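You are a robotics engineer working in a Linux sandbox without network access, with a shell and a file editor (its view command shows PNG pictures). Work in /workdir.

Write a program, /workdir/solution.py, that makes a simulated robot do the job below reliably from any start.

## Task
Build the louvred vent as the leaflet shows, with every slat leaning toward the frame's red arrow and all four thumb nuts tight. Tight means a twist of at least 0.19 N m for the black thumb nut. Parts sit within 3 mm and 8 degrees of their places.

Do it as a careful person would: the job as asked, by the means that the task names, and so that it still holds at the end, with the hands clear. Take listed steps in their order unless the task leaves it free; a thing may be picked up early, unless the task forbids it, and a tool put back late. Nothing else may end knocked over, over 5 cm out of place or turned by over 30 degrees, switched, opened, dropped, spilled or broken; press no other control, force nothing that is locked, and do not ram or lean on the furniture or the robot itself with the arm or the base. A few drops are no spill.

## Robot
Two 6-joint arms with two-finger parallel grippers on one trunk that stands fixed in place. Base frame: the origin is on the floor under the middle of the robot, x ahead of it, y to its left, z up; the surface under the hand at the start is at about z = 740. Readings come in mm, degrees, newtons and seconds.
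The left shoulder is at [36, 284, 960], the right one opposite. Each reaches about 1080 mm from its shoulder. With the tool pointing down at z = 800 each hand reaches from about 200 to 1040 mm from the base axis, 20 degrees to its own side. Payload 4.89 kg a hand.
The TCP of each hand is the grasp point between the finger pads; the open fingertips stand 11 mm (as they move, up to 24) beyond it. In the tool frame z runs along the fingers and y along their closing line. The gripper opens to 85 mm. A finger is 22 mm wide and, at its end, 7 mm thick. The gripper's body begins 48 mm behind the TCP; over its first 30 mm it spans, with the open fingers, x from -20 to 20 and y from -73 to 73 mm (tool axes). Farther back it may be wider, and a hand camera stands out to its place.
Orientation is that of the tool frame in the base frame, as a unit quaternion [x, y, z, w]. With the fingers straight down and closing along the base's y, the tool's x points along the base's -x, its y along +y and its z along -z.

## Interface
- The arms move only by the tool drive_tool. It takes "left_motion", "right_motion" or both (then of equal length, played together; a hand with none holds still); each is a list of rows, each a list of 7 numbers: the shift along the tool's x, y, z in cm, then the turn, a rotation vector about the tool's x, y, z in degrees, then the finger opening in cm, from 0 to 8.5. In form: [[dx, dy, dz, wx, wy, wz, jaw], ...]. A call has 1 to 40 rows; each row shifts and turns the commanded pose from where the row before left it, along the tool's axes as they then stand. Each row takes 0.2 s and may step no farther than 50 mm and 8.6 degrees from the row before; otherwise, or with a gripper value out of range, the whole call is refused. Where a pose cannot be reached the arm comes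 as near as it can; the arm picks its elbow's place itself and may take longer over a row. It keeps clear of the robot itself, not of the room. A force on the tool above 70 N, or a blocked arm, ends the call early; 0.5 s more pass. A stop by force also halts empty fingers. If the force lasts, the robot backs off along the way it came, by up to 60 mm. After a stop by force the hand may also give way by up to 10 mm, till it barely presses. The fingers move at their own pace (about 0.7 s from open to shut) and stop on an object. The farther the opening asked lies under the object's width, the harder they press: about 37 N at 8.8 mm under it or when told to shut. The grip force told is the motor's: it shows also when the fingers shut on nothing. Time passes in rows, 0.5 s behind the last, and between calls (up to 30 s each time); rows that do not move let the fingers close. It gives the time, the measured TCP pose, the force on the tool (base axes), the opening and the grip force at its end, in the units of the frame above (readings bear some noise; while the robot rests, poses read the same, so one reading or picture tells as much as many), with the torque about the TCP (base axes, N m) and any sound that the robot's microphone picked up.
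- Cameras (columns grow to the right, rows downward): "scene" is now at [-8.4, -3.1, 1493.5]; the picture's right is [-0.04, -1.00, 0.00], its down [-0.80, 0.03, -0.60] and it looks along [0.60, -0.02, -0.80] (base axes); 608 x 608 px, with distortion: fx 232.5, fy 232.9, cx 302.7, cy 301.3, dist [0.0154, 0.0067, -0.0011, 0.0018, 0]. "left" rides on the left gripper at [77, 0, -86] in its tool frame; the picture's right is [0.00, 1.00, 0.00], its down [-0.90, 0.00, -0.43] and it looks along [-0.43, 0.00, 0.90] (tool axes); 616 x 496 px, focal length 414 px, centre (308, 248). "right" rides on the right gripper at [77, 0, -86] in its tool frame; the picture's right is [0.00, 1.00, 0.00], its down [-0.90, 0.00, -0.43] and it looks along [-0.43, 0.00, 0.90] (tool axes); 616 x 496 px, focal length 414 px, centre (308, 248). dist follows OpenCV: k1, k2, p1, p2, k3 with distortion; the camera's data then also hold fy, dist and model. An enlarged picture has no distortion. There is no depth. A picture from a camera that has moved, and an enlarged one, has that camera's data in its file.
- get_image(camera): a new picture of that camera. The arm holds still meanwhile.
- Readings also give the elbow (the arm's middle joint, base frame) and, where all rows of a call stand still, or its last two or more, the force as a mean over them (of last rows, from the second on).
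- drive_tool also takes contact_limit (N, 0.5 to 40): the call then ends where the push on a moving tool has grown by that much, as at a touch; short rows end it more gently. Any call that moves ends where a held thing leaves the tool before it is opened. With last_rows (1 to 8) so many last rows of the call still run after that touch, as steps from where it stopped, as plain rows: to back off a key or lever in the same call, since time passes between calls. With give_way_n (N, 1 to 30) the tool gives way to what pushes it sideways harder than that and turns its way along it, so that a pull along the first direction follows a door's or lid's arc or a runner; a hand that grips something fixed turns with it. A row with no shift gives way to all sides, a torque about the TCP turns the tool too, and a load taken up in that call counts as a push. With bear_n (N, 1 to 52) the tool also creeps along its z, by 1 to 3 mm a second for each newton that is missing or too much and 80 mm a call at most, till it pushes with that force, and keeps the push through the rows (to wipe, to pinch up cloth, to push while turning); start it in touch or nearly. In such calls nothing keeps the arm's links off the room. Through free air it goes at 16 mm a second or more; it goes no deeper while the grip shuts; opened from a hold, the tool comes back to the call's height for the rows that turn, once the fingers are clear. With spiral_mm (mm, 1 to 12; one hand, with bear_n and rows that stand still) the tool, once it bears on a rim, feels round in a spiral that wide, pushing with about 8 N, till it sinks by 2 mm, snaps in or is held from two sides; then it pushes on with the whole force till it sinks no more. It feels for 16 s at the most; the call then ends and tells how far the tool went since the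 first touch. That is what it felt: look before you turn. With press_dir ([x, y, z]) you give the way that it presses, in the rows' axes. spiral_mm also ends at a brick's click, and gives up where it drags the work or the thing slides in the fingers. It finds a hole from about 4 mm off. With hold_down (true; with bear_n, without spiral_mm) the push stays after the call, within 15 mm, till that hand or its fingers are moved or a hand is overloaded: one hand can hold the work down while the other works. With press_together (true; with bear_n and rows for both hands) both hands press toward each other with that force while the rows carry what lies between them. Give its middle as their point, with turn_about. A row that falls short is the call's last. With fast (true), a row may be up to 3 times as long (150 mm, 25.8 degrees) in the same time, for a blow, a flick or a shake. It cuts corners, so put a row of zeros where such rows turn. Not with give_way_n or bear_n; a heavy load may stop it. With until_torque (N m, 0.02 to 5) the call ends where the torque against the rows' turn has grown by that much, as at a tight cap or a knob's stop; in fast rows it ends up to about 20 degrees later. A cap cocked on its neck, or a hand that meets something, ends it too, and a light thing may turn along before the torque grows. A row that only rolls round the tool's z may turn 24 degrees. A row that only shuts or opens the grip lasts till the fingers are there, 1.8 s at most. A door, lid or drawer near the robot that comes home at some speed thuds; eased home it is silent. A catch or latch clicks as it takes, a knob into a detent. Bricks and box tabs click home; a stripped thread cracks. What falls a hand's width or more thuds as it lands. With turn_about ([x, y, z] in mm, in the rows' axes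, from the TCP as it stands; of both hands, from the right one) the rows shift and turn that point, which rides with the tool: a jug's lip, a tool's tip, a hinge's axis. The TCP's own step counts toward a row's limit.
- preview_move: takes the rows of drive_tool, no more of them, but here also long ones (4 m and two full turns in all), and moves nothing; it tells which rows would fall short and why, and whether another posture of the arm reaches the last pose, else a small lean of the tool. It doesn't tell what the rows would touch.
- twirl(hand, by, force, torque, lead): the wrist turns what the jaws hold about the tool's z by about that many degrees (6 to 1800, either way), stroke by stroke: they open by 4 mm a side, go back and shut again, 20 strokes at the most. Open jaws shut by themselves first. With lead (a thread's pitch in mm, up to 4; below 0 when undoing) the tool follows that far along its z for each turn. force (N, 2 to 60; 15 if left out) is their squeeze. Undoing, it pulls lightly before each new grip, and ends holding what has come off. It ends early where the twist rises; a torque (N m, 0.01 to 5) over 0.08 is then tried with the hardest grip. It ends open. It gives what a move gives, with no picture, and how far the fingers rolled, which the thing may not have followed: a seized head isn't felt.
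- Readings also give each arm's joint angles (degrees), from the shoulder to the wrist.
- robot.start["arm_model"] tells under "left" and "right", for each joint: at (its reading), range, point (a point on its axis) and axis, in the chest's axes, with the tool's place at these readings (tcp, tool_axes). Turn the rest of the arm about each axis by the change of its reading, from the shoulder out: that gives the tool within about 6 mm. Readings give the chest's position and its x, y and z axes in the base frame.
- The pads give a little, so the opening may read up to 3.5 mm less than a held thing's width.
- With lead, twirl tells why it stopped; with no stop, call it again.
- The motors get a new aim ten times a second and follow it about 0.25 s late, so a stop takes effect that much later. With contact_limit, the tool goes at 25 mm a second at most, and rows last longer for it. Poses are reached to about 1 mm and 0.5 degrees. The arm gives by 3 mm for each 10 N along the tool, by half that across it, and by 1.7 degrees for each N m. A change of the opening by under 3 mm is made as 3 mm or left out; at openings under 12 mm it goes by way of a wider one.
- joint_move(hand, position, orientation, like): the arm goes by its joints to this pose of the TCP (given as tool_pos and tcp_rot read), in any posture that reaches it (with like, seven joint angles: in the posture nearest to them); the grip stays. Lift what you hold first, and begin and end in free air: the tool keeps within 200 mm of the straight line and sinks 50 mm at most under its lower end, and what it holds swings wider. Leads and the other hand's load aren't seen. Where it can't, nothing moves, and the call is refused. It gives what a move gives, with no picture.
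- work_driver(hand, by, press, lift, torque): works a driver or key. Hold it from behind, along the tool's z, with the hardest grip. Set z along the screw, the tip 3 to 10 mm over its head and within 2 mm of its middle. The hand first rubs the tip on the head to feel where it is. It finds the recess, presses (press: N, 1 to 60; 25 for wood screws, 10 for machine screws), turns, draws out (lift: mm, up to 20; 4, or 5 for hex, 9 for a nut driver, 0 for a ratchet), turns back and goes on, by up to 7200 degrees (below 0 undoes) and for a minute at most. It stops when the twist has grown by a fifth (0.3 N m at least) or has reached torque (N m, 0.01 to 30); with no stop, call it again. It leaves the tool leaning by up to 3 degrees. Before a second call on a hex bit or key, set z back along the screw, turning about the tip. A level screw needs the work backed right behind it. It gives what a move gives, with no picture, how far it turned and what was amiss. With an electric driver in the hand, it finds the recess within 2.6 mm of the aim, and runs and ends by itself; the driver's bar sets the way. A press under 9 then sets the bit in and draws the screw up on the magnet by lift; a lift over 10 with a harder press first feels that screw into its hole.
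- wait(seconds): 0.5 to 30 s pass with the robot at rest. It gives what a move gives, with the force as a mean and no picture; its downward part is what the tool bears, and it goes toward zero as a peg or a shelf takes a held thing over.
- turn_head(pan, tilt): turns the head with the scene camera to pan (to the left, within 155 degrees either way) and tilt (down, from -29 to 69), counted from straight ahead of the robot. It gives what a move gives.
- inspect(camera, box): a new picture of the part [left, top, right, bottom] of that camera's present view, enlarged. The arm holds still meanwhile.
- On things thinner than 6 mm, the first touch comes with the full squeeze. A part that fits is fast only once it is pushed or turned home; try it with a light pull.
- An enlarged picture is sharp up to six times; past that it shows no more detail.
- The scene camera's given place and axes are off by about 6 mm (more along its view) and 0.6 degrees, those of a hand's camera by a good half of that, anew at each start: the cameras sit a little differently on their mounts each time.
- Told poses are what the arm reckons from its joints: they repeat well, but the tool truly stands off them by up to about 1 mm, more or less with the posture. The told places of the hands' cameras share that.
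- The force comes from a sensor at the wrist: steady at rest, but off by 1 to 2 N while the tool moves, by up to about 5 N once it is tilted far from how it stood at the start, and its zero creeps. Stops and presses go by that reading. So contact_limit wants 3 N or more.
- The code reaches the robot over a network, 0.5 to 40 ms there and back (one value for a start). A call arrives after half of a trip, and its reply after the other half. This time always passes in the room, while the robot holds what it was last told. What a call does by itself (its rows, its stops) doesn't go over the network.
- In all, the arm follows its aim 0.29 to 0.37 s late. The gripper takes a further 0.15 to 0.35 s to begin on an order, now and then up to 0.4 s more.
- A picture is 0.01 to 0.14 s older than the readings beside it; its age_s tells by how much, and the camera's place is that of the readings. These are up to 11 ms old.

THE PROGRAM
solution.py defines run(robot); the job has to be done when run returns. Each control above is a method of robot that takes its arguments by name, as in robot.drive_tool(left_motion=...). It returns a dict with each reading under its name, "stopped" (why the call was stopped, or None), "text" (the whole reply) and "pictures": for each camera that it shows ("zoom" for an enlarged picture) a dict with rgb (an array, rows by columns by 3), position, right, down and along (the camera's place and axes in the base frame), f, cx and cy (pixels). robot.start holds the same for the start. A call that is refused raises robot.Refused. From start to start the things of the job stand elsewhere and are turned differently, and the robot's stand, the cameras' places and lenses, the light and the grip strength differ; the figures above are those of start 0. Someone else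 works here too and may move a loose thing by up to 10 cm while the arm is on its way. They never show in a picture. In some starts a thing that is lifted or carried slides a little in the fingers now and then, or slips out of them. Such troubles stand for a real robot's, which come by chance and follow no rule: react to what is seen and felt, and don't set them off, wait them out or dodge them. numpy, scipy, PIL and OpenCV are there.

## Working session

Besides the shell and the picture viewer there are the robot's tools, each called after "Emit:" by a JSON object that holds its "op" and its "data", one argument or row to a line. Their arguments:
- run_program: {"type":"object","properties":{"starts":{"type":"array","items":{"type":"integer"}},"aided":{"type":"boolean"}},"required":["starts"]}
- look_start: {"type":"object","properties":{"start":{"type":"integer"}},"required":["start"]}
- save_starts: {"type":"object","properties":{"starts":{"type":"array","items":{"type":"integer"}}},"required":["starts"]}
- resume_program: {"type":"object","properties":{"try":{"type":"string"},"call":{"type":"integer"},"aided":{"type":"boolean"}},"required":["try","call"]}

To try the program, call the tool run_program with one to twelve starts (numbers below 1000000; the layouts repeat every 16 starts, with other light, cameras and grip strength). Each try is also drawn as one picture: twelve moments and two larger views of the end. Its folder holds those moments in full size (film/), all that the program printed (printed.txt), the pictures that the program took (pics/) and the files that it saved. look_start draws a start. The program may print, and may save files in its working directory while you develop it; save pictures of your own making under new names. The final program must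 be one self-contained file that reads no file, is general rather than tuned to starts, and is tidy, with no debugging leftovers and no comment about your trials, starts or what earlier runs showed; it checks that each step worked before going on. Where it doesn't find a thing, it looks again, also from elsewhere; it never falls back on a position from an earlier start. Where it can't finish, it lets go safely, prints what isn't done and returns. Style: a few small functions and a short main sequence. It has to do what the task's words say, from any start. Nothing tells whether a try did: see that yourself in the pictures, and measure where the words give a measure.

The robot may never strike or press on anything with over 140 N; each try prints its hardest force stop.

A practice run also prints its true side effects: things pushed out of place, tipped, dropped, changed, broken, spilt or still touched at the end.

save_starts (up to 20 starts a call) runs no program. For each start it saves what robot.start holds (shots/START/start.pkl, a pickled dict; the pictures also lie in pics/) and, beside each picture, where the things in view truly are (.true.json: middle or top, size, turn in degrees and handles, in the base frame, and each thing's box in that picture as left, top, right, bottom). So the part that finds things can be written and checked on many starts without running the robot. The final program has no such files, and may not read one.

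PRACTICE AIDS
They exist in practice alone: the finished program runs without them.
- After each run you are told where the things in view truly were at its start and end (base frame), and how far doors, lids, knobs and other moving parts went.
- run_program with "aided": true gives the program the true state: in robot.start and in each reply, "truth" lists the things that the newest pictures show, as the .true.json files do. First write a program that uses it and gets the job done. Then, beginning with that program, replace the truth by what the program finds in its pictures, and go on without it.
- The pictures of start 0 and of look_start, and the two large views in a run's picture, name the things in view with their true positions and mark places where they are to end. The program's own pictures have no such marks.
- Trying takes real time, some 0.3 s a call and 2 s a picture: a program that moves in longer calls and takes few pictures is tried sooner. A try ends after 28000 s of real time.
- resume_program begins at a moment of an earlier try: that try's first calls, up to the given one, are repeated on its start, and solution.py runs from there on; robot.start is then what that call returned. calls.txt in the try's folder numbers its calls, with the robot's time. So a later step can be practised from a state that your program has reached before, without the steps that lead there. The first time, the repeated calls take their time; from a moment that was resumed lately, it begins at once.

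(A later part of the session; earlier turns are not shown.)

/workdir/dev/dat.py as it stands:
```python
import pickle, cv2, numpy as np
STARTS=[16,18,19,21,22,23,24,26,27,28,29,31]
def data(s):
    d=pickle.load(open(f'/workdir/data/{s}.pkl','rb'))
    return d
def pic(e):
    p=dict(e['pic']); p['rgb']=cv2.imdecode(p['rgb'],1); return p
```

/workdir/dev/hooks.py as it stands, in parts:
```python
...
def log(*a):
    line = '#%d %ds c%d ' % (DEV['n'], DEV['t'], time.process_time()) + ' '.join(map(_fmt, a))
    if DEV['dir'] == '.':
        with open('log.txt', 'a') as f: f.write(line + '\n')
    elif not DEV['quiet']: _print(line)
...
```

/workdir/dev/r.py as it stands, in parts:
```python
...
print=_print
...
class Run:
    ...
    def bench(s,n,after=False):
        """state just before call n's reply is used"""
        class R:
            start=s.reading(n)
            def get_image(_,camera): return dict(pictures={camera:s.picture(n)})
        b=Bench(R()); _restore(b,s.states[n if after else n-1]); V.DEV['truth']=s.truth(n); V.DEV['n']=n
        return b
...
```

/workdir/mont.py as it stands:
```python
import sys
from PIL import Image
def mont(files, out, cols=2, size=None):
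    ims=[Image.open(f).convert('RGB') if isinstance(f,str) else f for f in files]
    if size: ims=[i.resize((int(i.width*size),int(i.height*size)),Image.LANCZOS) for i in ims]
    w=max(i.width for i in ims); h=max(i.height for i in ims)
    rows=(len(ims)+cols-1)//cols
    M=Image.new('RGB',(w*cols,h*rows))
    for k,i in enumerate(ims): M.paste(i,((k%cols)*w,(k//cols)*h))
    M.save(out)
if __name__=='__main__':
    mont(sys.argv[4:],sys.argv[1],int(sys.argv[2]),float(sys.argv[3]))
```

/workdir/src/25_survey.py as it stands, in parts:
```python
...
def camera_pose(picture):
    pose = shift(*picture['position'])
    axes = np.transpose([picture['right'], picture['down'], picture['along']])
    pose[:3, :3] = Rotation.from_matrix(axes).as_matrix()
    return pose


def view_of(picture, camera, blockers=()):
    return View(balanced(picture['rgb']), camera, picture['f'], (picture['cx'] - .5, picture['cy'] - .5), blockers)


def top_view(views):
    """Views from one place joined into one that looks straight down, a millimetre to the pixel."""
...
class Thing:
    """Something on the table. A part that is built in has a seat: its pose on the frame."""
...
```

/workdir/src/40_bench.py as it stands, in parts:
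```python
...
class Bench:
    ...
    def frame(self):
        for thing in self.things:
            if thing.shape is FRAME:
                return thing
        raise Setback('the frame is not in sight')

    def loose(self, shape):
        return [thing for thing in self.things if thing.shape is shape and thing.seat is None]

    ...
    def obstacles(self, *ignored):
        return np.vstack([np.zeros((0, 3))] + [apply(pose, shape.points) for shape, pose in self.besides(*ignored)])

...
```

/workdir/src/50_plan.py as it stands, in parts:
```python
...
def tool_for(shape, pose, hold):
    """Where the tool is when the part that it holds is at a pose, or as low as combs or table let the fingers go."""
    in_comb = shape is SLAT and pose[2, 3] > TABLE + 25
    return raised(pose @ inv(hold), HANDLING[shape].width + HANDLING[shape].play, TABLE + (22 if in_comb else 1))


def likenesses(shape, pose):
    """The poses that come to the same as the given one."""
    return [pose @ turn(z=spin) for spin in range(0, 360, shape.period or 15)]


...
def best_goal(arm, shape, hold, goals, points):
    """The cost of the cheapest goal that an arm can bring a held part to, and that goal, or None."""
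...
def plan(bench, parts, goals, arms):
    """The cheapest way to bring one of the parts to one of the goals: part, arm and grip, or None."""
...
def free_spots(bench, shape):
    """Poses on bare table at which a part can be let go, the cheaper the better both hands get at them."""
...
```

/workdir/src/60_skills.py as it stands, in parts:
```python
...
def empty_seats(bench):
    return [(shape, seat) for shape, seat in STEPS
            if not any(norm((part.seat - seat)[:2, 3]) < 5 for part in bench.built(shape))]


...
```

```bash
cd /workdir && cat src/50_plan.py src/60_skills.py
```

```text
# ---------------------------------------------------------------- choosing grips

class Handling(NamedTuple):
    point: tuple        # where the part is pinched
    depth: float        # how far the fingertips reach past that point
    width: float        # how wide the part is there
    play: float         # how much wider the fingers open to let it go
    entry: float        # how far above its seat it meets the studs or the slots
    press: float        # the push that seats it, in N
    lay: tuple          # turns about its y at which it can be let go on the table, the better ones first


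HANDLING = {COMB: Handling((0, 0, 0), 4, 22, 6, 61, 9, (0, 48, -48, 132, -132)),
            SLAT: Handling((6.15, 0, 14), 5, 2, 10, 14, 9, (20, 50, 80, 135)),
            SLEEVE: Handling((0, 0, 15), 10, 14, 7, 59, 6, (90, -90, 0)),
            GUARD: Handling((0, 0, 12), 6, 18, 10, 13, 9, (0,)),
            NUT: Handling((0, 0, 3), 7, 26, 8, 5, 4, (0, 44, -44, 90, -90))}
PITCHES = (0, 15, -15, 30, -30, 45, -45, 54, -54)


class Grip(NamedTuple):
    tool: np.ndarray    # the tool's pose when the fingers shut
    hold: np.ndarray    # the part's pose in the tool after that
    width: float
    jaw: float
    cost: float
    by_ear: bool = False


def pinch(point, across, width, depth, pitch=0):
    """The tool pose that shuts on a point along a line, coming from as far above as it can, or pitched from there."""
    side = unit(np.cross(across, (0, 0, -1)))
    tool = shift(*point)
    tool[:3, :3] = np.transpose([side, across, np.cross(side, across)])
    return tool @ turn(y=pitch) @ shift(z=depth - finger_tip(width))


def raised(tool, jaw, floor):
    """A tool pose, lifted as far as it takes to keep the fingertips above a height."""
    return shift(z=max(0, floor - pads_shape(jaw).bottom(tool))) @ tool


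def ear_grips(pose):
    """A slat that lies flat stands up, on its foot or on its head, between fingers that shut on one of its ears."""
    for y, side, pitch, jaw in product((-60, 60, -64, 64, -68, 68), SIDES, (0, 12, 24, 36), (20, 16)):
        ear = level(pose @ shift(-6.15, y, -15))
        tool = pinch(ear[:3, 3], side * ear[:3, 0], 2, 6, pitch * side * np.sign(y))
        tool = raised(tool, jaw, max(TABLE + .5, ear[2, 3] - 4))
        foot = apply(tool, (0, 0, finger_tip(2)))
        stood = shift(*foot - ear[:3, 3]) @ ear @ turn(y=180 * (pose[2, 2] < 0)) @ shift(6.15, -apply(inv(ear), foot)[1] - y, 14)
        hold = inv(tool) @ stood
        yield Grip(tool, hold, 2, jaw, 2 + (abs(y) - 60) / 4 + (20 - jaw) / 2 + pitch / 3 + 4 * (hold[0, 3] < 0), True)


def chords(shape, pose):
    """Where a part can be pinched: a like pose of it, a point on that, the axis to shut along and the width."""
    use = HANDLING[shape]
    if shape.period:
        for y in range(-70, 71, 14) if shape is COMB else range(-30, 31, 15):
            yield pose, np.add(use.point, (0, y, 0)), 0, use.width
            if shape is COMB:
                yield pose, (0, y, 0), 2, 20
        return
    pose = pose @ turn(z=np.degrees(np.arctan2(pose[2, 1], pose[2, 0])) * (abs(pose[2, 2]) < .98))
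    for spin, flip in product(range(0, 180, 15), (0, 180) if shape is SLEEVE else (0,)):
        yield pose @ turn(z=spin) @ turn(y=flip), use.point, 1, use.width
    if shape is SLEEVE:
        yield pose, (0, 0, 0), 2, 46


def grips(part):
    """The ways to take a part as it lies."""
    shape, pose = part
    if shape is SLAT and pose[2, 2] < .85:
        yield from ear_grips(pose)
    if shape is SLAT and pose[2, 2] > .99:                      # in a slot it comes free when it is plumb
        pose = pose @ shift(-6, 0, -14) @ turn(y=np.degrees(pose[2, 0])) @ shift(6, 0, 14)
    floor = max(TABLE, shape.bottom(pose)) + .7
    for (like, point, axis, width), side, pitch, room in product(chords(shape, pose), SIDES, PITCHES, (11, 7)):
        if abs(like[2, axis]) < .7:
            jaw = max(12, width + room)
            tool = pinch(apply(like, point), side * like[:3, axis], width, HANDLING[shape].depth, pitch)
            lifted = raised(tool, jaw, floor)
            hold, lift = inv(lifted) @ like, (lifted - tool)[2, 3]
            aside = abs(hold[0, 3] + 42 * (shape is COMB))      # a comb's end should be under the camera
            if pads_shape(width).bottom(lifted) < apply(like, point)[2] - 3:
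                yield Grip(lifted, hold, width, jaw,
                           aside / 20 + abs(pitch) / 6 + (11 - room) / 4 + 10 * abs(like[2, axis]) + lift / 4)


def tool_for(shape, pose, hold):
    """Where the tool is when the part that it holds is at a pose, or as low as combs or table let the fingers go."""
    in_comb = shape is SLAT and pose[2, 3] > TABLE + 25
    return raised(pose @ inv(hold), HANDLING[shape].width + HANDLING[shape].play, TABLE + (22 if in_comb else 1))


def likenesses(shape, pose):
    """The poses that come to the same as the given one."""
    return [pose @ turn(z=spin) for spin in range(0, 360, shape.period or 15)]


def trouble(arm, tool, jaw, points):
    """How awkward a tool pose is: infinite where it is out of reach or in the way of something."""
    if not all(arm.reaches(shift(z=lift) @ tool, 4) for lift in (0, 85)):
        return np.inf
    room = clearance(arm, tool, jaw, points)
    return np.inf if room < -2.5 else max(0, 3 - room) ** 2 + max(0, 10 - room) / 10


def best_goal(arm, shape, hold, goals, points):
    """The cost of the cheapest goal that an arm can bring a held part to, and that goal, or None."""
    chosen, use = (np.inf, None), HANDLING[shape]
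    for cost, goal in sorted(goals, key=first):
        if cost + .5 < chosen[0] and goal[2, :3] @ hold[2, :3] < -.5:
            cost += trouble(arm, tool_for(shape, goal, hold), use.width + use.play, points) / 10
            chosen = min(chosen, (cost, goal), key=first)
    return chosen


def plan(bench, parts, goals, arms):
    """The cheapest way to bring one of the parts to one of the goals: part, arm and grip, or None."""
    options, chosen = [], (np.inf, None)
    for part in parts:
        others = bench.obstacles(part)
        for grip in grips(part):
            failed = sum(1 + 3 * (tool[:3, 0] @ grip.tool[:3, 0] > .9) for tool in bench.tried
                         if norm((tool - grip.tool)[:3, 3]) < 12)
            options += [(grip.cost + failed, part, arm, grip, others) for arm in arms]
    for cost, part, arm, grip, others in sorted(options, key=first):
        if cost + 1 < chosen[0]:
            cost += trouble(arm, grip.tool, grip.jaw, others)
        if cost + .3 < chosen[0] and clearance(arm, grip.tool, grip.jaw, apply(part.pose, part.shape.points)) > 0:
            cost += best_goal(arm, part.shape, grip.hold, [goal for goal in goals if cost + goal[0] < chosen[0]], others)[0]
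            chosen = min(chosen, (cost, (part, arm, grip)), key=first)
    log('plan', chosen[0], chosen[1] and (chosen[1][0], chosen[1][1].side, chosen[1][2].hold[:3, 3], chosen[1][2].tool[:3, 2], chosen[1][2][2:]))  # dev
    return chosen[1]


def free_spots(bench, shape):
    """Poses on bare table at which a part can be let go, the cheaper the better both hands get at them."""
    view, rests = bench.overview, [shape.resting(tilt) for tilt in HANDLING[shape].lay]

    def footprint(pose, points):
        return np.int32(view.pixels(apply(inv(view.camera), apply(pose, points) * (1, 1, 0) + (0, 0, TABLE))))

    bare, spots = np.uint8(colour_masks(view)['table']), []
    for kind, pose in bench.besides():
        cv2.fillConvexPoly(bare, cv2.convexHull(footprint(pose, kind.corners)), 0)
    room = cv2.distanceTransform(bare, cv2.DIST_L2, 3)
    for x, y, yaw in product(range(450, 900, 40), range(-440, 441, 40), range(0, 360, 45)):
        spot = shift(x, y) @ turn(z=yaw)
        if (space := room[tuple(footprint(spot @ rests[0], shape.points[::11]).T[::-1])].min()) > 15:
            spots.append((30 + np.hypot(x - 550, 2 * y) / 100 + max(0, 55 - space) / 5, spot))
    return [(cost + 2 * rank, spot @ rest) for cost, spot in sorted(spots, key=first)[:100] for rank, rest in enumerate(rests)]


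# ---------------------------------------------------------------- handling

def reach_down(arm, tool, jaw):
    """Brings the fingers round what they are to grip, feeling for anything in their way."""
    near = tool @ shift(z=-22)
    arm.grip(jaw)
    if not arm.move(near, step=5, contact_limit=8):
        arm.settle(near)
        arm.move(arm.pose @ shift(z=(inv(arm.pose) @ tool)[2, 3]), step=2.5, contact_limit=6)
    log('at grip', (inv(tool) @ arm.pose)[:3, 3], arm.force)  # dev
    if norm((tool - arm.pose)[:3, 3]) > 4:
        arm.move(tool @ shift(z=-75), step=10)
        raise Setback('the fingers met something on their way down')


def last_look(bench, arm, part, views):
    """Checks from just above a part that it still lies there."""
    views, others = [*views, arm.view()], bench.besides(part)
    pose = fit(views, *part, (2, 2, 3, 2, 5 if part.shape is SLAT else 2, 2), others)[0]
    pose, match = fit(views[-1:], part.shape, pose, (.5, .5, .05, .05, .05, .2), others, reaches=(3, 2))
    log('last look', Thing(part.shape, pose), match)  # dev
    show('last', views[-1], [(part.shape, pose)])  # dev
    if match < .3:
        raise Setback(f'the {part.shape.name} is not where it was')
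    part.pose = pose


def pick(bench, arm, part, grip, views):
    arm.jaw = max(50, grip.jaw)
    bench.tried.append(grip.tool)
    travel(bench, arm, grip.tool @ shift(z=-75))
    last_look(bench, arm, part, views)
    grip = min(grips(part), default=grip, key=lambda other: norm((other.tool - grip.tool) * (30, 30, 30, 1))
               + norm(other.hold[:3, 2] - grip.hold[:3, 2]) + abs(other.jaw - grip.jaw))
    reach_down(arm, grip.tool, grip.jaw)
    if grip.by_ear:
        arm.grip(0, rows=10, bear_n=3, press_dir=arm.downward)
        arm.hold = grip.hold if arm.width < 6 else inv(arm.pose) @ part.pose
    else:
        arm.hold = shift(*(inv(arm.pose) @ grip.tool)[:3, 3] * (1, 0, 1)) @ grip.hold
        arm.grip(0)
    log('gripped', arm.width, arm.force)  # dev
    if not max(1, grip.width - 4) < arm.width < (14 if grip.by_ear else grip.width + 3):
        let_go(arm)
        raise Setback(f'the fingers have no hold of the {part.shape.name}')
    arm.load = part
    arm.move(shift(z=14) @ arm.pose, step=3)
    log('lifted', arm.width, arm.force, arm.torque)  # dev


def check_hold(arm):
    """Measures whether the part has slid or swung in the fingers; gives the picture."""
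    part, view, fits = arm.load, arm.view(), []
    if arm.width < 1:
        raise Setback(f'the {part.shape.name} has slipped out')
    tool = view.blockers[0][1]
    pivot = tool @ shift(z=finger_tip(arm.width) - 6)
    for drop, swing, across in *product((0, 4, -4), (0, -6, 6), [0]), (4, 6, 1), (4, -6, 1):
        start = pivot @ shift(z=drop) @ turn(y=swing) @ inv(pivot) @ tool @ arm.hold
        spread = .15 + 4 * across, .5, .03 + abs(drop), 1, .03 + abs(swing), .5
        pose, match = fit([view], part.shape, start, spread, pivot=pivot, reaches=(16, 8, 4, 2, 2))
        fits.append((match - .02 * bool(drop) - .05 * bool(swing) - .03 * across, pose))
    log('hold', offset(pivot, tool @ arm.hold, best(fits)), '%.2f' % fits[0][0], max(fits, key=first)[0], true_offset(pivot, part.shape, best(fits)))  # dev
    show('hold', view, [(part.shape, best(fits))])  # dev
    if max(map(first, fits)) < .3:
        raise Setback(f'the {part.shape.name} sits awry in the fingers')
    part.pose = best(fits)
    arm.hold = inv(tool) @ part.pose
    return view


def line_up(bench, arm, seat, height):
    """Brings the held part over its seat, checking on both the part and the frame from there."""
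    for _ in range(4):
        view = check_hold(arm)
        if arm.load.shape is not GUARD:
            check_frame(bench, [view])
        goal = shift(z=height) @ bench.frame.pose @ seat @ inv(arm.hold)
        if norm((goal - arm.pose)[:2, 3]) < 4:
            return
        arm.move(goal)


def lower(arm, start, end, press):
    """Lowers a held part from a pose till it bears on something; gives how far short of a height that is."""
    stop = arm.move(start, step=4, contact_limit=6)
    if not stop:
        arm.settle(start)
    for height, step in (start[2, 3] - 10, 1.2), (end + 5, 4), (end - 8, 1):
        if not stop and height < arm.pose[2, 3] - 2:
            stop = arm.move(shift(z=height - arm.pose[2, 3]) @ arm.pose, step=step, contact_limit=3.5 + step / 2)
    if stop:
        arm.grip(0, rows=5, bear_n=press, press_dir=arm.downward)
    log('lowered, short by', arm.pose[2, 3] - end, arm.force, arm.torque)  # dev
    return arm.pose[2, 3] - end


def insert(bench, arm, seat):
    """Puts the held part onto its studs or into its slots."""
    shape, use = arm.load.shape, HANDLING[arm.load.shape]
    travel(bench, arm, shift(z=use.entry + 22) @ bench.frame.pose @ seat @ inv(arm.hold))
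    for nudge in (0, 0), (0, 0), (1.5, 0), (-1.5, 0), (0, 1.5), (0, -1.5):
        line_up(bench, arm, seat, use.entry + 22)
        over, place = arm.pose, bench.frame.pose @ shift(*nudge) @ seat
        short = lower(arm, shift(z=use.entry + 5) @ place @ inv(arm.hold), tool_for(shape, place, arm.hold)[2, 3], use.press)
        if short < -7:
            raise Setback(f'nothing bears the {shape.name} at its place')
        if short < min(8, use.entry - 2):
            return
        arm.move(shift(z=over[2, 3] - arm.pose[2, 3]) @ arm.pose, step=5)
    raise Setback(f'the {shape.name} does not go in')


def let_go(arm, play=10):
    arm.grip(float(np.clip(arm.width + play, 12, 85)))
    arm.load = None
    arm.move(arm.pose @ shift(z=-30), step=8)


def check_seat(bench, arm, part, seat):
    """Counts a part as built in if it shows in its place."""
    shape, part.pose = part.shape, bench.frame.pose @ seat
    views = close_views(bench, arm, part)
    check_frame(bench, views)
    spread = (2, 2, 3, 3, 5, 2) if shape is SLAT else (1, 1, 3, .5, .5, .5)
    part.pose, match = fit(views, shape, bench.frame.pose @ seat, spread, bench.besides(part))
    error = inv(bench.frame.pose @ seat) @ part.pose
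    log('seat', error[:3, 3], turn_of(error), match, Thing(*part))  # dev
    show('seat', views, [part, bench.frame])  # dev
    if match < .4 or norm(error[:3, 3]) > 2.5 or norm(turn_of(error)) > 6.5:
        raise Setback(f'the {shape.name} does not sit in its place')
    part.seat = seat


def set_down(bench, arm):
    """Puts the held part on the bare table."""
    part, shape = arm.load, arm.load.shape
    goal = best_goal(arm, shape, arm.hold, free_spots(bench, shape), bench.obstacles())[1]
    if goal is None:
        raise Setback(f'there is no room to set the {shape.name} down')
    tool = tool_for(shape, goal, arm.hold)
    log('set down', Thing(shape, goal), tool[:3, 2])  # dev
    travel(bench, arm, shift(z=40) @ tool)
    lower(arm, shift(z=15) @ tool, tool[2, 3], 2)
    arm.move(shift(z=1 + 6 * abs(tool[2, 1])) @ arm.pose, step=3)       # room for the lower finger to open
    let_go(arm, 18 if shape is SLAT else 10)
    part.pose, part.inspected = goal, False


def choose(bench, shape, goals):
    """The loose part to take next, the arm to look at it with and the yaw to look from.

    One that lies on the frame comes first, since it is in the way.
    """
    parts = [part for part in bench.loose(shape) if (abs(inv(bench.frame.pose) @ part.pose)[:2, 3] < (150, 110)).all()]
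    parts = parts if shape.period and parts else bench.loose(shape)
    if way := plan(bench, parts, goals, bench.arms):
        part, arm, grip = way
        return part, arm, lean_and_yaw(grip.tool)[1] - 80 * np.sign(arm.posture(grip.tool)[1])
    part = min(parts, key=lambda part: part.inspected)
    return part, bench.nearer_arm(part.pose[:3, 3]), None


def build_in(bench, shape, seat):
    """Takes a loose part to its seat or, if no hand can, to a better spot on the table."""
    if not bench.loose(shape):
        scan(bench, shape)
    seats = [(0, pose) for pose in likenesses(shape, bench.frame.pose @ seat)]
    goals = seats + free_spots(bench, shape)
    part, arm, yaw = choose(bench, shape, goals)
    views = inspect_part(bench, arm, part, yaw)
    if not (way := plan(bench, [part], goals, sorted(bench.arms, key=lambda other: other is not arm))):
        raise Setback(f'no hand can get at a {shape.name}')
    _, arm, grip = way
    pick(bench, arm, part, grip, views)
    if (goal := best_goal(arm, shape, arm.hold, seats, bench.obstacles())[1]) is None or arm.width > HANDLING[shape].width + 3:
        set_down(bench, arm)
        raise Setback(f'a {shape.name} had to be set down on its way')
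    seat = inv(bench.frame.pose) @ goal
    insert(bench, arm, seat)
    let_go(arm, HANDLING[shape].play)
    check_seat(bench, arm, part, seat)


def upright_grip(bench, shape, pose, ignored):
    """The arm and the tool pose to take hold of a part from straight above, or None."""
    points, use = bench.obstacles(ignored), HANDLING[shape]
    tools = [pinch(apply(like, use.point), level(like)[:3, 0], use.width, use.depth) for like in likenesses(shape, pose)]
    cost, way = min([(trouble(arm, tool, use.width + 11, points) + norm((tool - arm.pose)[:3, 3]) / 300
                      + abs(arm.posture(tool)[1]) / 200, (arm, tool)) for arm, tool in product(bench.arms, tools)],
                    key=first)
    return way if cost < np.inf else None


def draw_nearer(bench, nut):
    """Slides the vent by the guard's handle, no farther than it takes to bring a nut within reach."""
    guard, points = bench.built(GUARD)[0], bench.obstacles(bench.frame, *bench.built(*WANTED))
    way = upright_grip(bench, *guard, guard)
    for length, heading in product(range(10, 150, 5), np.radians([180, 160, 200, 140, 220])):
        enough, pull = (shift(far * np.cos(heading), far * np.sin(heading)) for far in (length - 7, length))
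        room = gap([box((-130, 130), (-82, 82), (0, 70))], apply(inv(pull @ bench.frame.pose), points))
        if way and room > 4 and upright_grip(bench, NUT, enough @ nut.pose, nut):
            arm, tool = way
            log('pull', pull[:2, 3], room)  # dev
            travel(bench, arm, shift(z=60) @ tool)
            reach_down(arm, tool, 32)
            arm.grip(0)
            start = arm.pose
            arm.move(pull @ start, step=2, contact_limit=25)
            log('pulled', arm.force, arm.torque)  # dev
            bench.move_frame(shift(*(arm.pose - start)[:2, 3]) @ bench.frame.pose)
            let_go(arm)
            check_frame(bench, close_views(bench, arm, guard))
            return
    raise Setback('a nut is out of reach and the vent cannot be drawn nearer')


def tighten(bench, nut):
    """Runs a nut down its stud till the wrist feels the full twist."""
    if not upright_grip(bench, *nut, nut):
        draw_nearer(bench, nut)
    if not (way := upright_grip(bench, *nut, nut)):
        raise Setback('a nut is out of reach')
    arm, tool = way
    views = close_views(bench, arm, nut, lean_and_yaw(tool)[1])
    pose, match = fit(views, *nut, (3, 3, 3, .05, .05, .05), bench.besides(nut), reaches=(12, 6, 3, 2))
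    log('nut', Thing(NUT, pose), match)  # dev
    if match < .35:
        nut.seat = None
        raise Setback('a nut is not where it was')
    tool = shift(*(pose - nut.pose)[:2, 3]) @ tool
    arm.jaw = 50
    travel(bench, arm, shift(z=40) @ tool)
    reach_down(arm, tool, 36)
    for _ in range(5):
        reply = arm.read(bench.robot.twirl(hand=arm.side, by=1800, force=15, torque=TWIST, lead=1))
        log('twirl', arm.pose[:3, 3], reply['fingers rolled'], reply['stopped'], arm.width)  # dev
        if reply['stopped']:
            break
    let_go(arm, 4)
    if 'torque' not in (reply['stopped'] or ''):
        raise Setback('a nut does not get tight')
    nut.seat = shift(*nut.seat[:2, 3], 60)
    check_seat(bench, arm, nut, nut.seat)
    nut.tight = True


# ---------------------------------------------------------------- the job

TWIST = .3
STEPS = ([(COMB, shift(0, 58 * side, 12) @ turn(z=90)) for side in SIDES]
         + [(SLAT, shift(x + 6.15, 0, 28)) for x in SLOTS]
         + [(SLEEVE, shift(x, y, 27)) for x, y in STUDS]
         + [(GUARD, shift(z=50) @ turn(z=90))]
         + [(NUT, shift(x, y, 66)) for x, y in STUDS])


def empty_seats(bench):
    return [(shape, seat) for shape, seat in STEPS
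            if not any(norm((part.seat - seat)[:2, 3]) < 5 for part in bench.built(shape))]


def recover(bench):
    """Empties the hands and finds out anew where everything is."""
    for arm in bench.arms:
        if (part := arm.load) and arm.width < 1:
            spot = (arm.pose @ arm.hold)[:2, 3]
            bench.things.remove(part)
            let_go(arm)
            look_for(bench, part.shape, *spot)
    if bench.scene_error is None:
        prepare(bench)
    survey(bench)
    for arm in bench.arms:
        if arm.load:
            set_down(bench, arm)
            survey(bench)


def build(bench):
    recover(bench)
    for shape, seat in empty_seats(bench):
        log('=====', shape.name, seat[:3, 3])  # dev
        if shape in (SLAT, SLEEVE) and not bench.built(shape):
            survey(bench)
        build_in(bench, shape, seat)
    for nut in bench.built(NUT):
        if not nut.tight:
            tighten(bench, nut)


def undone(bench):
    return ([f'a {shape.name} is not in place' for shape, _ in empty_seats(bench)]
            + ['a nut is not tight' for nut in bench.built(NUT) if not nut.tight])


def run(robot):
    bench, stalls = Bench(robot), []
    while undone(bench) and stalls.count(len(undone(bench))) < 5:
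        try:
            build(bench)
        except (Setback, robot.Refused) as setback:
            print('Looking again:', setback)
            stalls.append(len(undone(bench)))
    for arm in bench.arms:
        park(bench, arm)
    print('Not done: ' + '; '.join(undone(bench)[:1]) if undone(bench) else 'The vent is built and its nuts are tight.')
```

```bash
cd /workdir && cat dev/hooks.py dev/r.py dev/lg.sh dev/ed.py dev/t9.py dev/t19.py dev/t20.py dev/t21.py dev/t22.py dev/t23.py; ls runs; nproc
```

```text
# ---------------------------------------------------------------- dev hooks
import os, pickle, time, traceback
np.set_printoptions(precision=2, suppress=True, linewidth=200)
DEV = dict(n=0, t=0, truth=[], pics=0, calls=[], dir='.', quiet=False, states={}, bench=None)
def _truth_pose(t):
    n = t['name'].split()[-1]
    P = shift(*t['centre']) @ turn(z=t['yaw']) @ turn(y=t['tilt'])
    if n in ('frame', 'guard'): P[2, 3] = t['foot_top_z'][0]
    return P @ turn(z=90) if n in ('comb', 'guard') else P
def _fmt(a):
    if isinstance(a, Thing):
        P = a.pose; r = inv(level(P)) @ P
        s = '%s %s yaw %.1f tilt %.1f pitch %.1f' % (a.shape.name, P[:3, 3].round(1), turn_of(level(P))[2], np.degrees(np.arctan2(r[0, 2], r[2, 2])), np.degrees(np.arcsin(np.clip(r[2, 1], -1, 1))))
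        if hasattr(a, 'match'): s += ' m%.2f' % a.match
        c = [(norm(_truth_pose(t)[:3, 3] - P[:3, 3]), i) for i, t in enumerate(DEV['truth']) if t['name'].endswith(a.shape.name)]
        if c and min(c)[0] < 30:
            t = DEV['truth'][min(c)[1]]; s += ' (true %s y%d t%d)' % ((_truth_pose(t) - P)[:3, 3].round(1), t['yaw'], t['tilt'])
        return s
    if isinstance(a, str): return a.split('hand): ')[-1]
    if isinstance(a, (float, np.floating)): return '%.2f' % a
    if isinstance(a, (list, tuple)): return '[' + ' '.join(map(_fmt, a)) + ']'
    return str(a)
def offset(pivot, a, b):
    d = inv(pivot) @ b @ inv(a) @ pivot
    return ' '.join('%.1f' % x for x in [*d[:3, 3], *turn_of(d)])
def true_offset(pivot, shape, pose):
    c = [t for t in DEV['truth'] if t['name'].endswith(shape.name) and norm(t['centre'] - pose[:3, 3]) < 30]
    if not c: return ''
    t = min(c, key=lambda t: norm(t['centre'] - pose[:3, 3])); centre = apply(pose, (0, 0, 11 * (shape is GUARD)))
    return 'TRUE %s tilt %d height %d' % (((t['centre'] - centre) @ pivot[:3, :3]).round(1), t['tilt'], t['foot_top_z'][1] - t['foot_top_z'][0])
def log(*a):
    line = '#%d %ds c%d ' % (DEV['n'], DEV['t'], time.process_time()) + ' '.join(map(_fmt, a))
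    if DEV['dir'] == '.':
        with open('log.txt', 'a') as f: f.write(line + '\n')
    elif not DEV['quiet']: _print(line)
_print = print
def print(*a):
    log('PRINT', *a)
    if DEV['dir'] == '.': _print('#%d' % DEV['n'], *a)
def show(tag, views, items):
    if DEV['quiet']: return
    ims = []
    for view in views if isinstance(views, list) else [views]:
        im = view.rgb.clip(0, 255).astype('u1')
        for shape, pose in items:
            for tint, pts, out in outline(view, shape, pose):
                px = view.pixels(apply(inv(view.camera) @ pose, pts)).round().astype(int); im[px[:, 1], px[:, 0]] = 255, 0, 255
        ims.append(im)
    cv2.imwrite('%s/v%04d_%s.jpg' % (DEV['dir'], DEV['n'], tag), np.hstack(ims)[..., ::-1], [cv2.IMWRITE_JPEG_QUALITY, 92, cv2.IMWRITE_JPEG_SAMPLING_FACTOR, cv2.IMWRITE_JPEG_SAMPLING_FACTOR_444])
def _strip(reply):
    reply = dict(reply)
    reply['pictures'] = {k: {a: b for a, b in p.items() if a != 'rgb'} for k, p in reply.get('pictures', {}).items()}
    return reply
_init = Bench.__init__
def _init2(self, robot):
    _init(self, robot); DEV['bench'] = self
Bench.__init__ = _init2
def _state():
    b = DEV['bench']
    if b is None: return None
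    return dict(things=[(t.shape.name, {k: v for k, v in vars(t).items() if k != 'shape'}) for t in b.things], error=b.scene_error,
                arms=[dict(mount=a.mount, jaw=a.jaw, hold=a.hold, load=b.things.index(a.load) if a.load in b.things else None, pose=a.pose, width=a.width) for a in b.arms])
def _restore(b, st):
    kinds = {s.name: s for s in WANTED}; b.things = []
    for name, d in st['things']:
        t = Thing(kinds[name], d['pose']); vars(t).update(d); b.things.append(t)
    b.scene_error = st['error']
    for a, d in zip(b.arms, st['arms']):
        a.mount, a.jaw, a.hold, a.load = d['mount'], d['jaw'], d['hold'], None if d['load'] is None else b.things[d['load']]
class Recorder:
    def __init__(s, robot):
        s.robot, s.start, s.Refused = robot, robot.start, robot.Refused
        DEV['calls'].append(('start', {}, _strip(robot.start))); DEV['truth'] = robot.start.get('truth', [])
    def __getattr__(s, name):
        def call(**k):
            DEV['states'][DEV['n']] = _state()
            DEV['n'] += 1
            try: reply = getattr(s.robot, name)(**k)
            except s.Refused as e:
                DEV['calls'].append((name, k, str(e))); log('REFUSED', name, str(e)[:200]); raise
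            DEV['calls'].append((name, k, _strip(reply))); DEV['t'] = reply.get('time_s', DEV['t'])
            if name == 'get_image': DEV['truth'] = reply.get('truth', [])
            return reply
        return call
_run = run
def run(robot):
    try: _run(Recorder(robot))
    except Exception: log(traceback.format_exc()); _print(traceback.format_exc())
    finally: log('end'); DEV['states'][DEV['n']] = _state(); pickle.dump(DEV['calls'], open('calls.pkl', 'wb')); pickle.dump(DEV['states'], open('states.pkl', 'wb'))
from v import *
import v as V, json
exec(compile(open('/workdir/dev/hooks.py').read(),'hooks','exec'),V.__dict__)
from v import *
from v import _restore,_fmt,_truth_pose,_print
print=_print
V.DEV['dir']='/workdir/tmp'
class Run:
    def __init__(s,name):
        s.dir=glob.glob(f'/workdir/runs/{name}')[0]; s.calls=pickle.load(open(s.dir+'/calls.pkl','rb'))
        s.states=pickle.load(open(s.dir+'/states.pkl','rb')) if os.path.exists(s.dir+'/states.pkl') else {}
        files=sorted(glob.glob(s.dir+'/pics/*.png'),key=lambda f:int(os.path.basename(f).split('_')[0])); files=[f for f in files if not os.path.basename(f).startswith('000_')]
        idx=[i for i,c in enumerate(s.calls) if i and isinstance(c[2],dict) and c[2]['pictures']]
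        s.files=dict(zip(idx,files[-len(idx):])) if len(idx)<=len(files) else dict(zip(idx,files))
        s.log=open(s.dir+'/log.txt').read().split('\n')
    def picture(s,n):
        p=dict(list(s.calls[n][2]['pictures'].values())[0]); p['rgb']=cv2.imread(s.files[n])[...,::-1].copy(); return p
    def reading(s,n):
        while not(isinstance(s.calls[n][2],dict) and 'left_tool_pos' in s.calls[n][2]): n-=1
        return s.calls[n][2]
    def truth(s,n): return s.calls[n][2].get('truth',[])
    def tiles(s,n):
        while s.calls[n][0]!='inspect' or s.calls[n][1]['camera']!='scene': n-=1
        a=n
        while s.calls[a-1][0]=='inspect': a-=1
        return [s.picture(i) for i in range(a,n+1)],a-1
    def bench(s,n,after=False):
        """state just before call n's reply is used"""
        class R:
            start=s.reading(n)
            def get_image(_,camera): return dict(pictures={camera:s.picture(n)})
        b=Bench(R()); _restore(b,s.states[n if after else n-1]); V.DEV['truth']=s.truth(n); V.DEV['n']=n
        return b
    def view(s,n):
        b=s.bench(n); arm=b.arms[s.calls[n][1]['camera']=='right']; return b,arm,arm.view()
    def find(s,tag): return [int(l.split()[0][1:]) for l in s.log if l.startswith('#') and ' '.join(l.split()[3:]).startswith(tag)]
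def matches(view,items,others,scale=2,reach=2):
    """overlay: green = on an edge, red = not"""
    im=cv2.resize(view.rgb.clip(0,255).astype('u1'),None,fx=scale,fy=scale,interpolation=cv2.INTER_CUBIC); stats=[]
    for shape,pose in items:
        for tint,pts,out in outline(view,shape,pose,[o for o in others if shape is items[0][0] or o[0] is not shape]):
            px=view.pixels(apply(inv(view.camera)@pose,pts)); off,sure=edges(view,tint,px,out,reach); m=sure*np.exp(-.5*off**2/1.2**2)
            stats.append('%s/%s %d %.2f'%(shape.name,tint,len(m),m.mean()))
            for (u,v),k in zip((px+.5)*scale-.5,m): cv2.circle(im,(int(round(u)),int(round(v))),1,(int(255*(1-k)),int(255*k),0),-1)
    return Image.fromarray(im),stats
#!/bin/bash
# lg.sh run a b [regex-to-drop]
awk -v a=$2 -v b=$3 '{n=substr($1,2)+0; if ($1 !~ /^#/ || (n>=a && n<=b)) print}' /workdir/runs/$1/log.txt | grep -Ev " (${4:-found}) " | cut -d' ' -f1,4- | cut -c1-${W:-170}
def sub(f,a,b):
    import glob
    f=glob.glob(f'/workdir/src/{f}*')[0] if not '/' in str(f) else f
    s=open(f).read(); assert s.count(a)==1,(f,a,s.count(a)); open(f,'w').write(s.replace(a,b))
def func(f,name,text):
    """replace a top-level function"""
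    import glob,re
    f=glob.glob(f'/workdir/src/{f}*')[0]; s=open(f).read()
    m=re.search(r'^def '+name+r'\(.*?(?=\n\n\n|\n*\Z)',s,re.S|re.M); assert m,name
    open(f,'w').write(s[:m.start()]+text.strip('\n')+s[m.end():] if text.strip() else s[:m.start()-3]+s[m.end():])
from r import *
TT=pickle.load(open('tmp/tops.pkl','rb')); F=pickle.load(open('tmp/frames.pkl','rb'))
S=[int(a) for a in sys.argv[1:]] or list(TT); V.DEBUG=len(S)==1
for s in S:
    rgb,cam,f,c,truth=TT[s]; v=View(rgb,cam,f,c)
    t=time.time(); things=[]; search(v,things,[LEAFLET,FRAME]); fr=things[-1]; assert fr.shape is FRAME
    v.camera=F[s]@inv(fr.pose)@cam; fr.pose=F[s]; things=[fr]
    search(v,things); print(s,len(things),'%.1fs'%(time.time()-t),' '.join('%s %.2f'%(k.name,min([t.match for t in things if t.shape is k] or [0])) for k in WANTED))
    T=[tpose(t) for t in truth]
    for th in things:
        c=[(norm(P[:3,3]-th.pose[:3,3]),norm(turn_of(inv(P)@th.pose)) if k is SLAT else np.degrees(np.arccos(min(1,abs(P[:3,2]@th.pose[:3,2]))))) for k,P in T if k is th.shape]
        e=np.array(min(c)) if c else None
        if len(S)==1 or (e is not None and (e[0]>4 or e[1]>6)) or (th.shape in(NUT,COMB) and th.pose[2,2]<.9): print('  ',desc(*th),'%.2f'%th.match,e)
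    draw(v,things,1).save(f'tmp/top{s}.png')
    pickle.dump([(t.shape.name,t.pose) for t in things],open(f'tmp/found{s}.pkl','wb'))
from r import *
r=Run(sys.argv[1]); V.DEV['quiet']=False
V.show=lambda *a:None
for n in r.find('calibrated'):
    idx=[i for i in range(n+1) if r.calls[i][0]=='get_image' and r.calls[i][1]['camera']!='scene'][-3:]
    vs=[r.view(i) for i in idx]; b,arm,_=vs[-1]
    calibrate(arm,[v for *_,v in vs],b.frame.pose)
for n in r.find('frame '):
    b,arm,v=r.view(n); t=time.process_time()
    try:
        if arm.load: check_hold(arm)
        check_frame(b,v)
    except Setback as e: print('SETBACK',e)
from r import *
r=Run(sys.argv[1]); ims=[]
for n in map(int,sys.argv[2:]):
    b,arm,v=r.view(n)
    if arm.load: check_hold(arm)
    pose,m=frame_fit(b,v); log(Thing(FRAME,pose),m)
    im,st=matches(v,[(FRAME,pose)]+[(t.shape,pose@t.seat) for t in b.built(COMB,GUARD)],[t for t in b.things if t is not b.frame]); print(st); im.save(f'tmp/m{n}.png')
from r import *
r=Run(sys.argv[1]); n=int(sys.argv[2]); b,arm,v=r.view(n)
part=min([t for t in b.things if t.shape.name==sys.argv[3]],key=lambda t:norm(v.pixels(apply(inv(v.camera),t.pose[:3,3]))-v.centre))
pose,m=fit([v],*part,(5,5,.05,.05,.05,5),b.besides(part)); log(Thing(part.shape,pose),m)
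im,st=matches(v,[(part.shape,pose)],b.besides(part)); print(st); im.save('tmp/a.png')
from r import *
r=Run(sys.argv[1]); n=int(sys.argv[2]); b=r.bench(n,True)
shape,seat=empty_seats(b)[0]
for part in b.loose(shape):
    log(part); pts=b.obstacles(part)
    for g in grips(part):
      for arm in b.arms:
        if arm.posture(g.tool)[0]<900: print(arm.side,g.tool[:3,3],g.tool[:3,2],g.jaw,'%.1f'%g.cost,g.by_ear,np.array(arm.posture(g.tool)).round(),arm.reaches(g.tool,4),'%.1f'%clearance(g.tool,g.jaw,pts),'%.1f'%best_goal(arm,shape,g.hold,[(0,p) for p in likenesses(shape,b.frame.pose@seat)],pts)[0])
from r import *
ims=[]
for a in sys.argv[1:]:
    s,n=a.split(':'); r=Run(s); b,arm,v=r.view(int(n)); tool=v.blockers[0][1]
    im,st=matches(v,[(arm.load.shape,tool@arm.hold)],[],scale=3); print(st)
    c=v.pixels(apply(inv(v.camera),(tool@arm.hold)[:3,3]))*3; ims.append(im.crop((c[0]-200,c[1]-200,c[0]+200,c[1]+200)))
W=Image.new('RGB',(400*len(ims),400))
for i,m in enumerate(ims): W.paste(m,(i*400,0))
W.save('tmp/a.png')
002_start0
003_start0
004_start0
005_start0
005_start16
005_start32
006_start0
007_start0
008_start0
009_start2
010_start13
010_start29
010_start45
011_start13
011_start29
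012_start16
012_start18
012_start19
012_start21
012_start22
012_start23
012_start24
012_start26
012_start27
012_start28
012_start29
012_start31
013_start1
013_start4
014_start1
014_start4
015_start1
015_start4
016_start0
016_start10
016_start11
016_start12
016_start2
016_start5
016_start7
016_start8
2
```

View /workdir/start0/pics/000_scene.png

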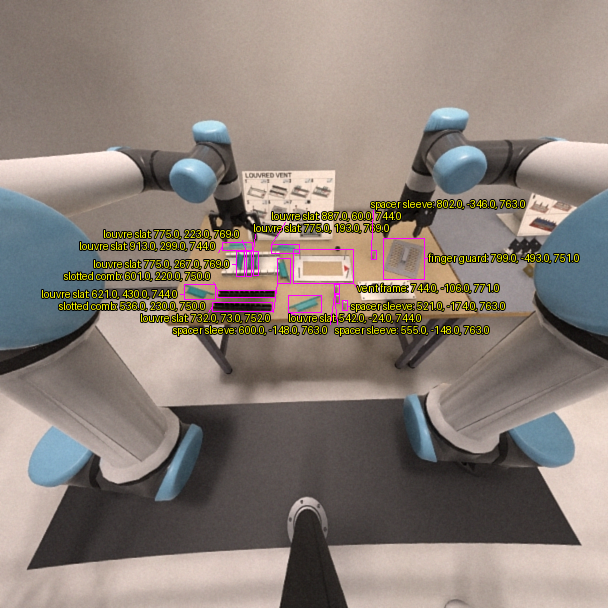

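```bash
cd /workdir && cat dev/v.py && cat >> dev/r.py <<'EOF'
def overview(r,n,b):
    tiles,a=r.tiles(n); v=top_view([view_of(p,camera_pose(p)) for p in tiles]); v.camera=b.scene_error@v.camera; b.overview=v; return v
EOF
cat > dev/t24.py <<'EOF'
from r import *
for a in sys.argv[1:]:
    s,n=a.split(':'); n=int(n); r=Run(s); b=r.bench(n,True); overview(r,n,b)
    shape,seat=empty_seats(b)[0]; print('==',a,shape.name)
    for p in b.loose(shape): log(p)
    t=time.process_time()
    seats=[(0,p) for p in likenesses(shape,b.frame.pose@seat)]; fs=free_spots(b,shape); t1=time.process_time()
    for arm in b.arms:
        if arm.load:
            c,g=best_goal(arm,shape,arm.hold,fs,b.obstacles()); log('held',arm.hold[:3,3],c,g is not None and Thing(shape,g))
    for p in b.loose(shape):
        t2=time.process_time(); w=plan(b,[p],seats+fs,b.arms); print('   %.1fs'%(time.process_time()-t2))
        if w:
            c,g=best_goal(w[1],shape,w[2].hold,seats+fs,b.obstacles(p)); log('   goal',c,Thing(shape,g),tool_for(shape,g,w[2].hold)[:3,2])
    print('free spots %.1fs'%(t1-t))
EOF
export OMP_NUM_THREADS=1; python dev/t24.py 016_start2:497 016_start7:510 016_start5:340 016_start8:297 016_start11:277 016_start10:237
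```

```text
import sys,glob,time,os
sys.path.insert(0,'/workdir'); sys.path.insert(0,'/workdir/dev')
for f in sorted(glob.glob('/workdir/src/*.py')): exec(compile(open(f).read(),f,'exec'))
from dat import *
from mont import mont
from PIL import Image
np.set_printoptions(precision=2, suppress=True, linewidth=170)
KIND={'frame':FRAME,'comb':COMB,'slat':SLAT,'guard':GUARD,'sleeve':SLEEVE,'nut':NUT}
def tpose(t):
    n=t['name'].split()[-1]
    P=shift(*t['centre'])@turn(z=t['yaw'])@turn(y=t['tilt'])
    if n in('frame','guard'): P[2,3]=t['foot_top_z'][0]
    if n in('comb','guard'): P=P@turn(z=90)
    return KIND[n],P
def campose(p):
    C=np.eye(4); C[:3,:3]=np.array([p['right'],p['down'],p['along']]).T; C[:3,3]=p['position']
    u,_,vt=np.linalg.svd(C[:3,:3]); C[:3,:3]=u@vt; return C
def hview(e,mount=MOUNT):
    p=pic(e); tool=campose(p)@inv(MOUNT); tool[:3,3]=e['pose'][:3,3]; w=e['width']
    v=View(p['rgb'],tool@mount,p['f'],(p['cx']-.5,p['cy']-.5),[(pads_shape(w),tool),(hand_shape(w),tool)]); v.tool=tool; v.width=w
    return v
def draw(view,items,scale=2,crop=None,others=()):
    im=cv2.resize(view.rgb.clip(0,255).astype('u1'),None,fx=scale,fy=scale,interpolation=cv2.INTER_CUBIC); allp=[]
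    for shape,pose in items:
        for tint,pts,out in outline(view,shape,pose,others):
            px=view.pixels(apply(inv(view.camera)@pose,pts)); allp.append(px)
            for u,v in (px+.5)*scale-.5: cv2.circle(im,(int(round(u)),int(round(v))),0 if scale<3 else 1,(255,0,255),-1)
    if crop is not None and allp:
        a=np.vstack(allp); c=(a.min(0)+a.max(0))/2*scale
        im=cv2.getRectSubPix(im,(crop,crop) if np.isscalar(crop) else crop,(int(c[0])+.5,int(c[1])+.5))
    return Image.fromarray(im)

def nudged(pose,step):
    m=turn(*step[3:])@pose; m[:3,3]=pose[:3,3]+step[:3]; return m
def desc(shape,P):
    r=inv(level(P))@P
    return '%-7s %s yaw %6.1f tilt %6.1f pitch %5.1f'%(shape.name,P[:3,3].round(1),turn_of(level(P))[2],np.degrees(np.arctan2(r[0,2],r[2,2])),np.degrees(np.arcsin(r[2,1])))
== 016_start2:497 nut
#497 0s c2 nut [ 498.  -391.5  750.6] yaw 178.8 tilt 42.0 pitch 0.0 m0.63
#497 0s c4 plan 1.86 [nut [ 498.  -391.5  750.6] yaw 178.8 tilt 42.0 pitch 0.0 m0.63 right [ 1.97  0.   19.1 ] [ 0.03 -0.17 -0.98] [26 37 1.83 False]]
   0.7s
#497 0s c4    goal 0.03 nut [754.9  13.  806.1] yaw -102.3 tilt 0.0 pitch 0.0 [ 0.14  0.64 -0.75]
free spots 0.6s
== 016_start7:510 nut
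#510 0s c5 nut [ 558.8 -475.5  753. ] yaw -29.2 tilt 90.0 pitch 0.0 m0.53 (true [ 3.2 -2.5 -2. ] y31 t46)
#510 0s c6 plan 8.55 [nut [ 558.8 -475.5  753. ] yaw -29.2 tilt 90.0 pitch 0.0 m0.53 (true [ 3.2 -2.5 -2. ] y31 t46) left [ 0.9  -0.91 21.28] [-0.33  0.44 -0.84] [26 37 8.51 False]]
   0.6s
#510 0s c6    goal 0.04 nut [689.1 -23.8 805.9] yaw 136.8 tilt -0.0 pitch 0.0 [ 0.63 -0.59 -0.5 ]
free spots 0.5s
== 016_start5:340 sleeve
#340 0s c7 sleeve [ 636.4 -448.3  747. ] yaw 91.2 tilt 90.0 pitch 0.0 m0.71 (true [ 0.6 -0.7 -1. ] y1 t90)
#340 0s c8 plan 7.05 [sleeve [ 636.4 -448.3  747. ] yaw 91.2 tilt 90.0 pitch 0.0 m0.71 (true [ 0.6 -0.7 -1. ] y1 t90) left [-9.93 -0.   27.09] [-0.01  0.5  -0.87] [14 25 7.03 False]]
   0.5s
#340 0s c8    goal 0.03 sleeve [ 669.5 -131.6  766.9] yaw 1.5 tilt 0.0 pitch 0.0 [ 0.87  0.02 -0.5 ]
free spots 0.4s
== 016_start8:297 slat
#297 0s c9 slat [802.6 297.5 743.4] yaw 106.9 tilt 65.3 pitch 0.2 m0.89 (true [-0.6 -0.5  0.6] y107 t66)
#297 0s c9 plan 32.60 [slat [802.6 297.5 743.4] yaw 106.9 tilt 65.3 pitch 0.2 m0.89 (true [-0.6 -0.5  0.6] y107 t66) left [60.    6.15 10.11] [ 0.  0. -1.] [2 20 2.00 True]]
   0.3s
#297 0s c9    goal 30.60 slat [610.    0.  756.8] yaw 0.0 tilt 20.0 pitch 0.0 [-0.34  0.   -0.94]
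free spots 0.4s
== 016_start11:277 slat
#277 0s c10 slat [1043.8  362.5  743.4] yaw 91.7 tilt 65.1 pitch 0.2 m0.86 (true [ 1.2 -0.5  0.6] y91 t66)
#277 0s c11 plan inf None
   0.3s
free spots 0.5s
== 016_start10:237 slat
#237 0s c12 slat [743.5 416.5 744.7] yaw -178.0 tilt 66.3 pitch -0.2 m0.93 (true [-0.5 -0.5 -0.7] y-178 t66)
#237 0s c12 slat [796.9 391.  746.1] yaw 167.9 tilt 74.5 pitch -0.2 m0.86 (true [ 0.1  0.  -1.1] y168 t76)
#237 0s c13 plan 6.45 [slat [743.5 416.5 744.7] yaw -178.0 tilt 66.3 pitch -0.2 m0.93 (true [-0.5 -0.5 -0.7] y-178 t66) left [57.    6.15 -2.32] [-0.01  0.21 -0.98] [2 20 6.00 True]]
   0.3s
#237 0s c13    goal 0.45 slat [788.4 -75.4 768.1] yaw 25.2 tilt 0.0 pitch -0.0 (true [-18.4  -8.6  -0.1] y25 t3) [ 0.09 -0.19 -0.98]
#237 0s c13 plan 6.45 [slat [796.9 391.  746.1] yaw 167.9 tilt 74.5 pitch -0.2 m0.86 (true [ 0.1  0.  -1.1] y168 t76) left [57.    6.15 -2.32] [ 0.04  0.2  -0.98] [2 20 6.00 True]]
   0.4s
#237 0s c13    goal 0.45 slat [788.4 -75.4 768.1] yaw 25.2 tilt 0.0 pitch -0.0 (true [-18.4  -8.6  -0.1] y25 t3) [ 0.09 -0.19 -0.98]
free spots 0.6s
```

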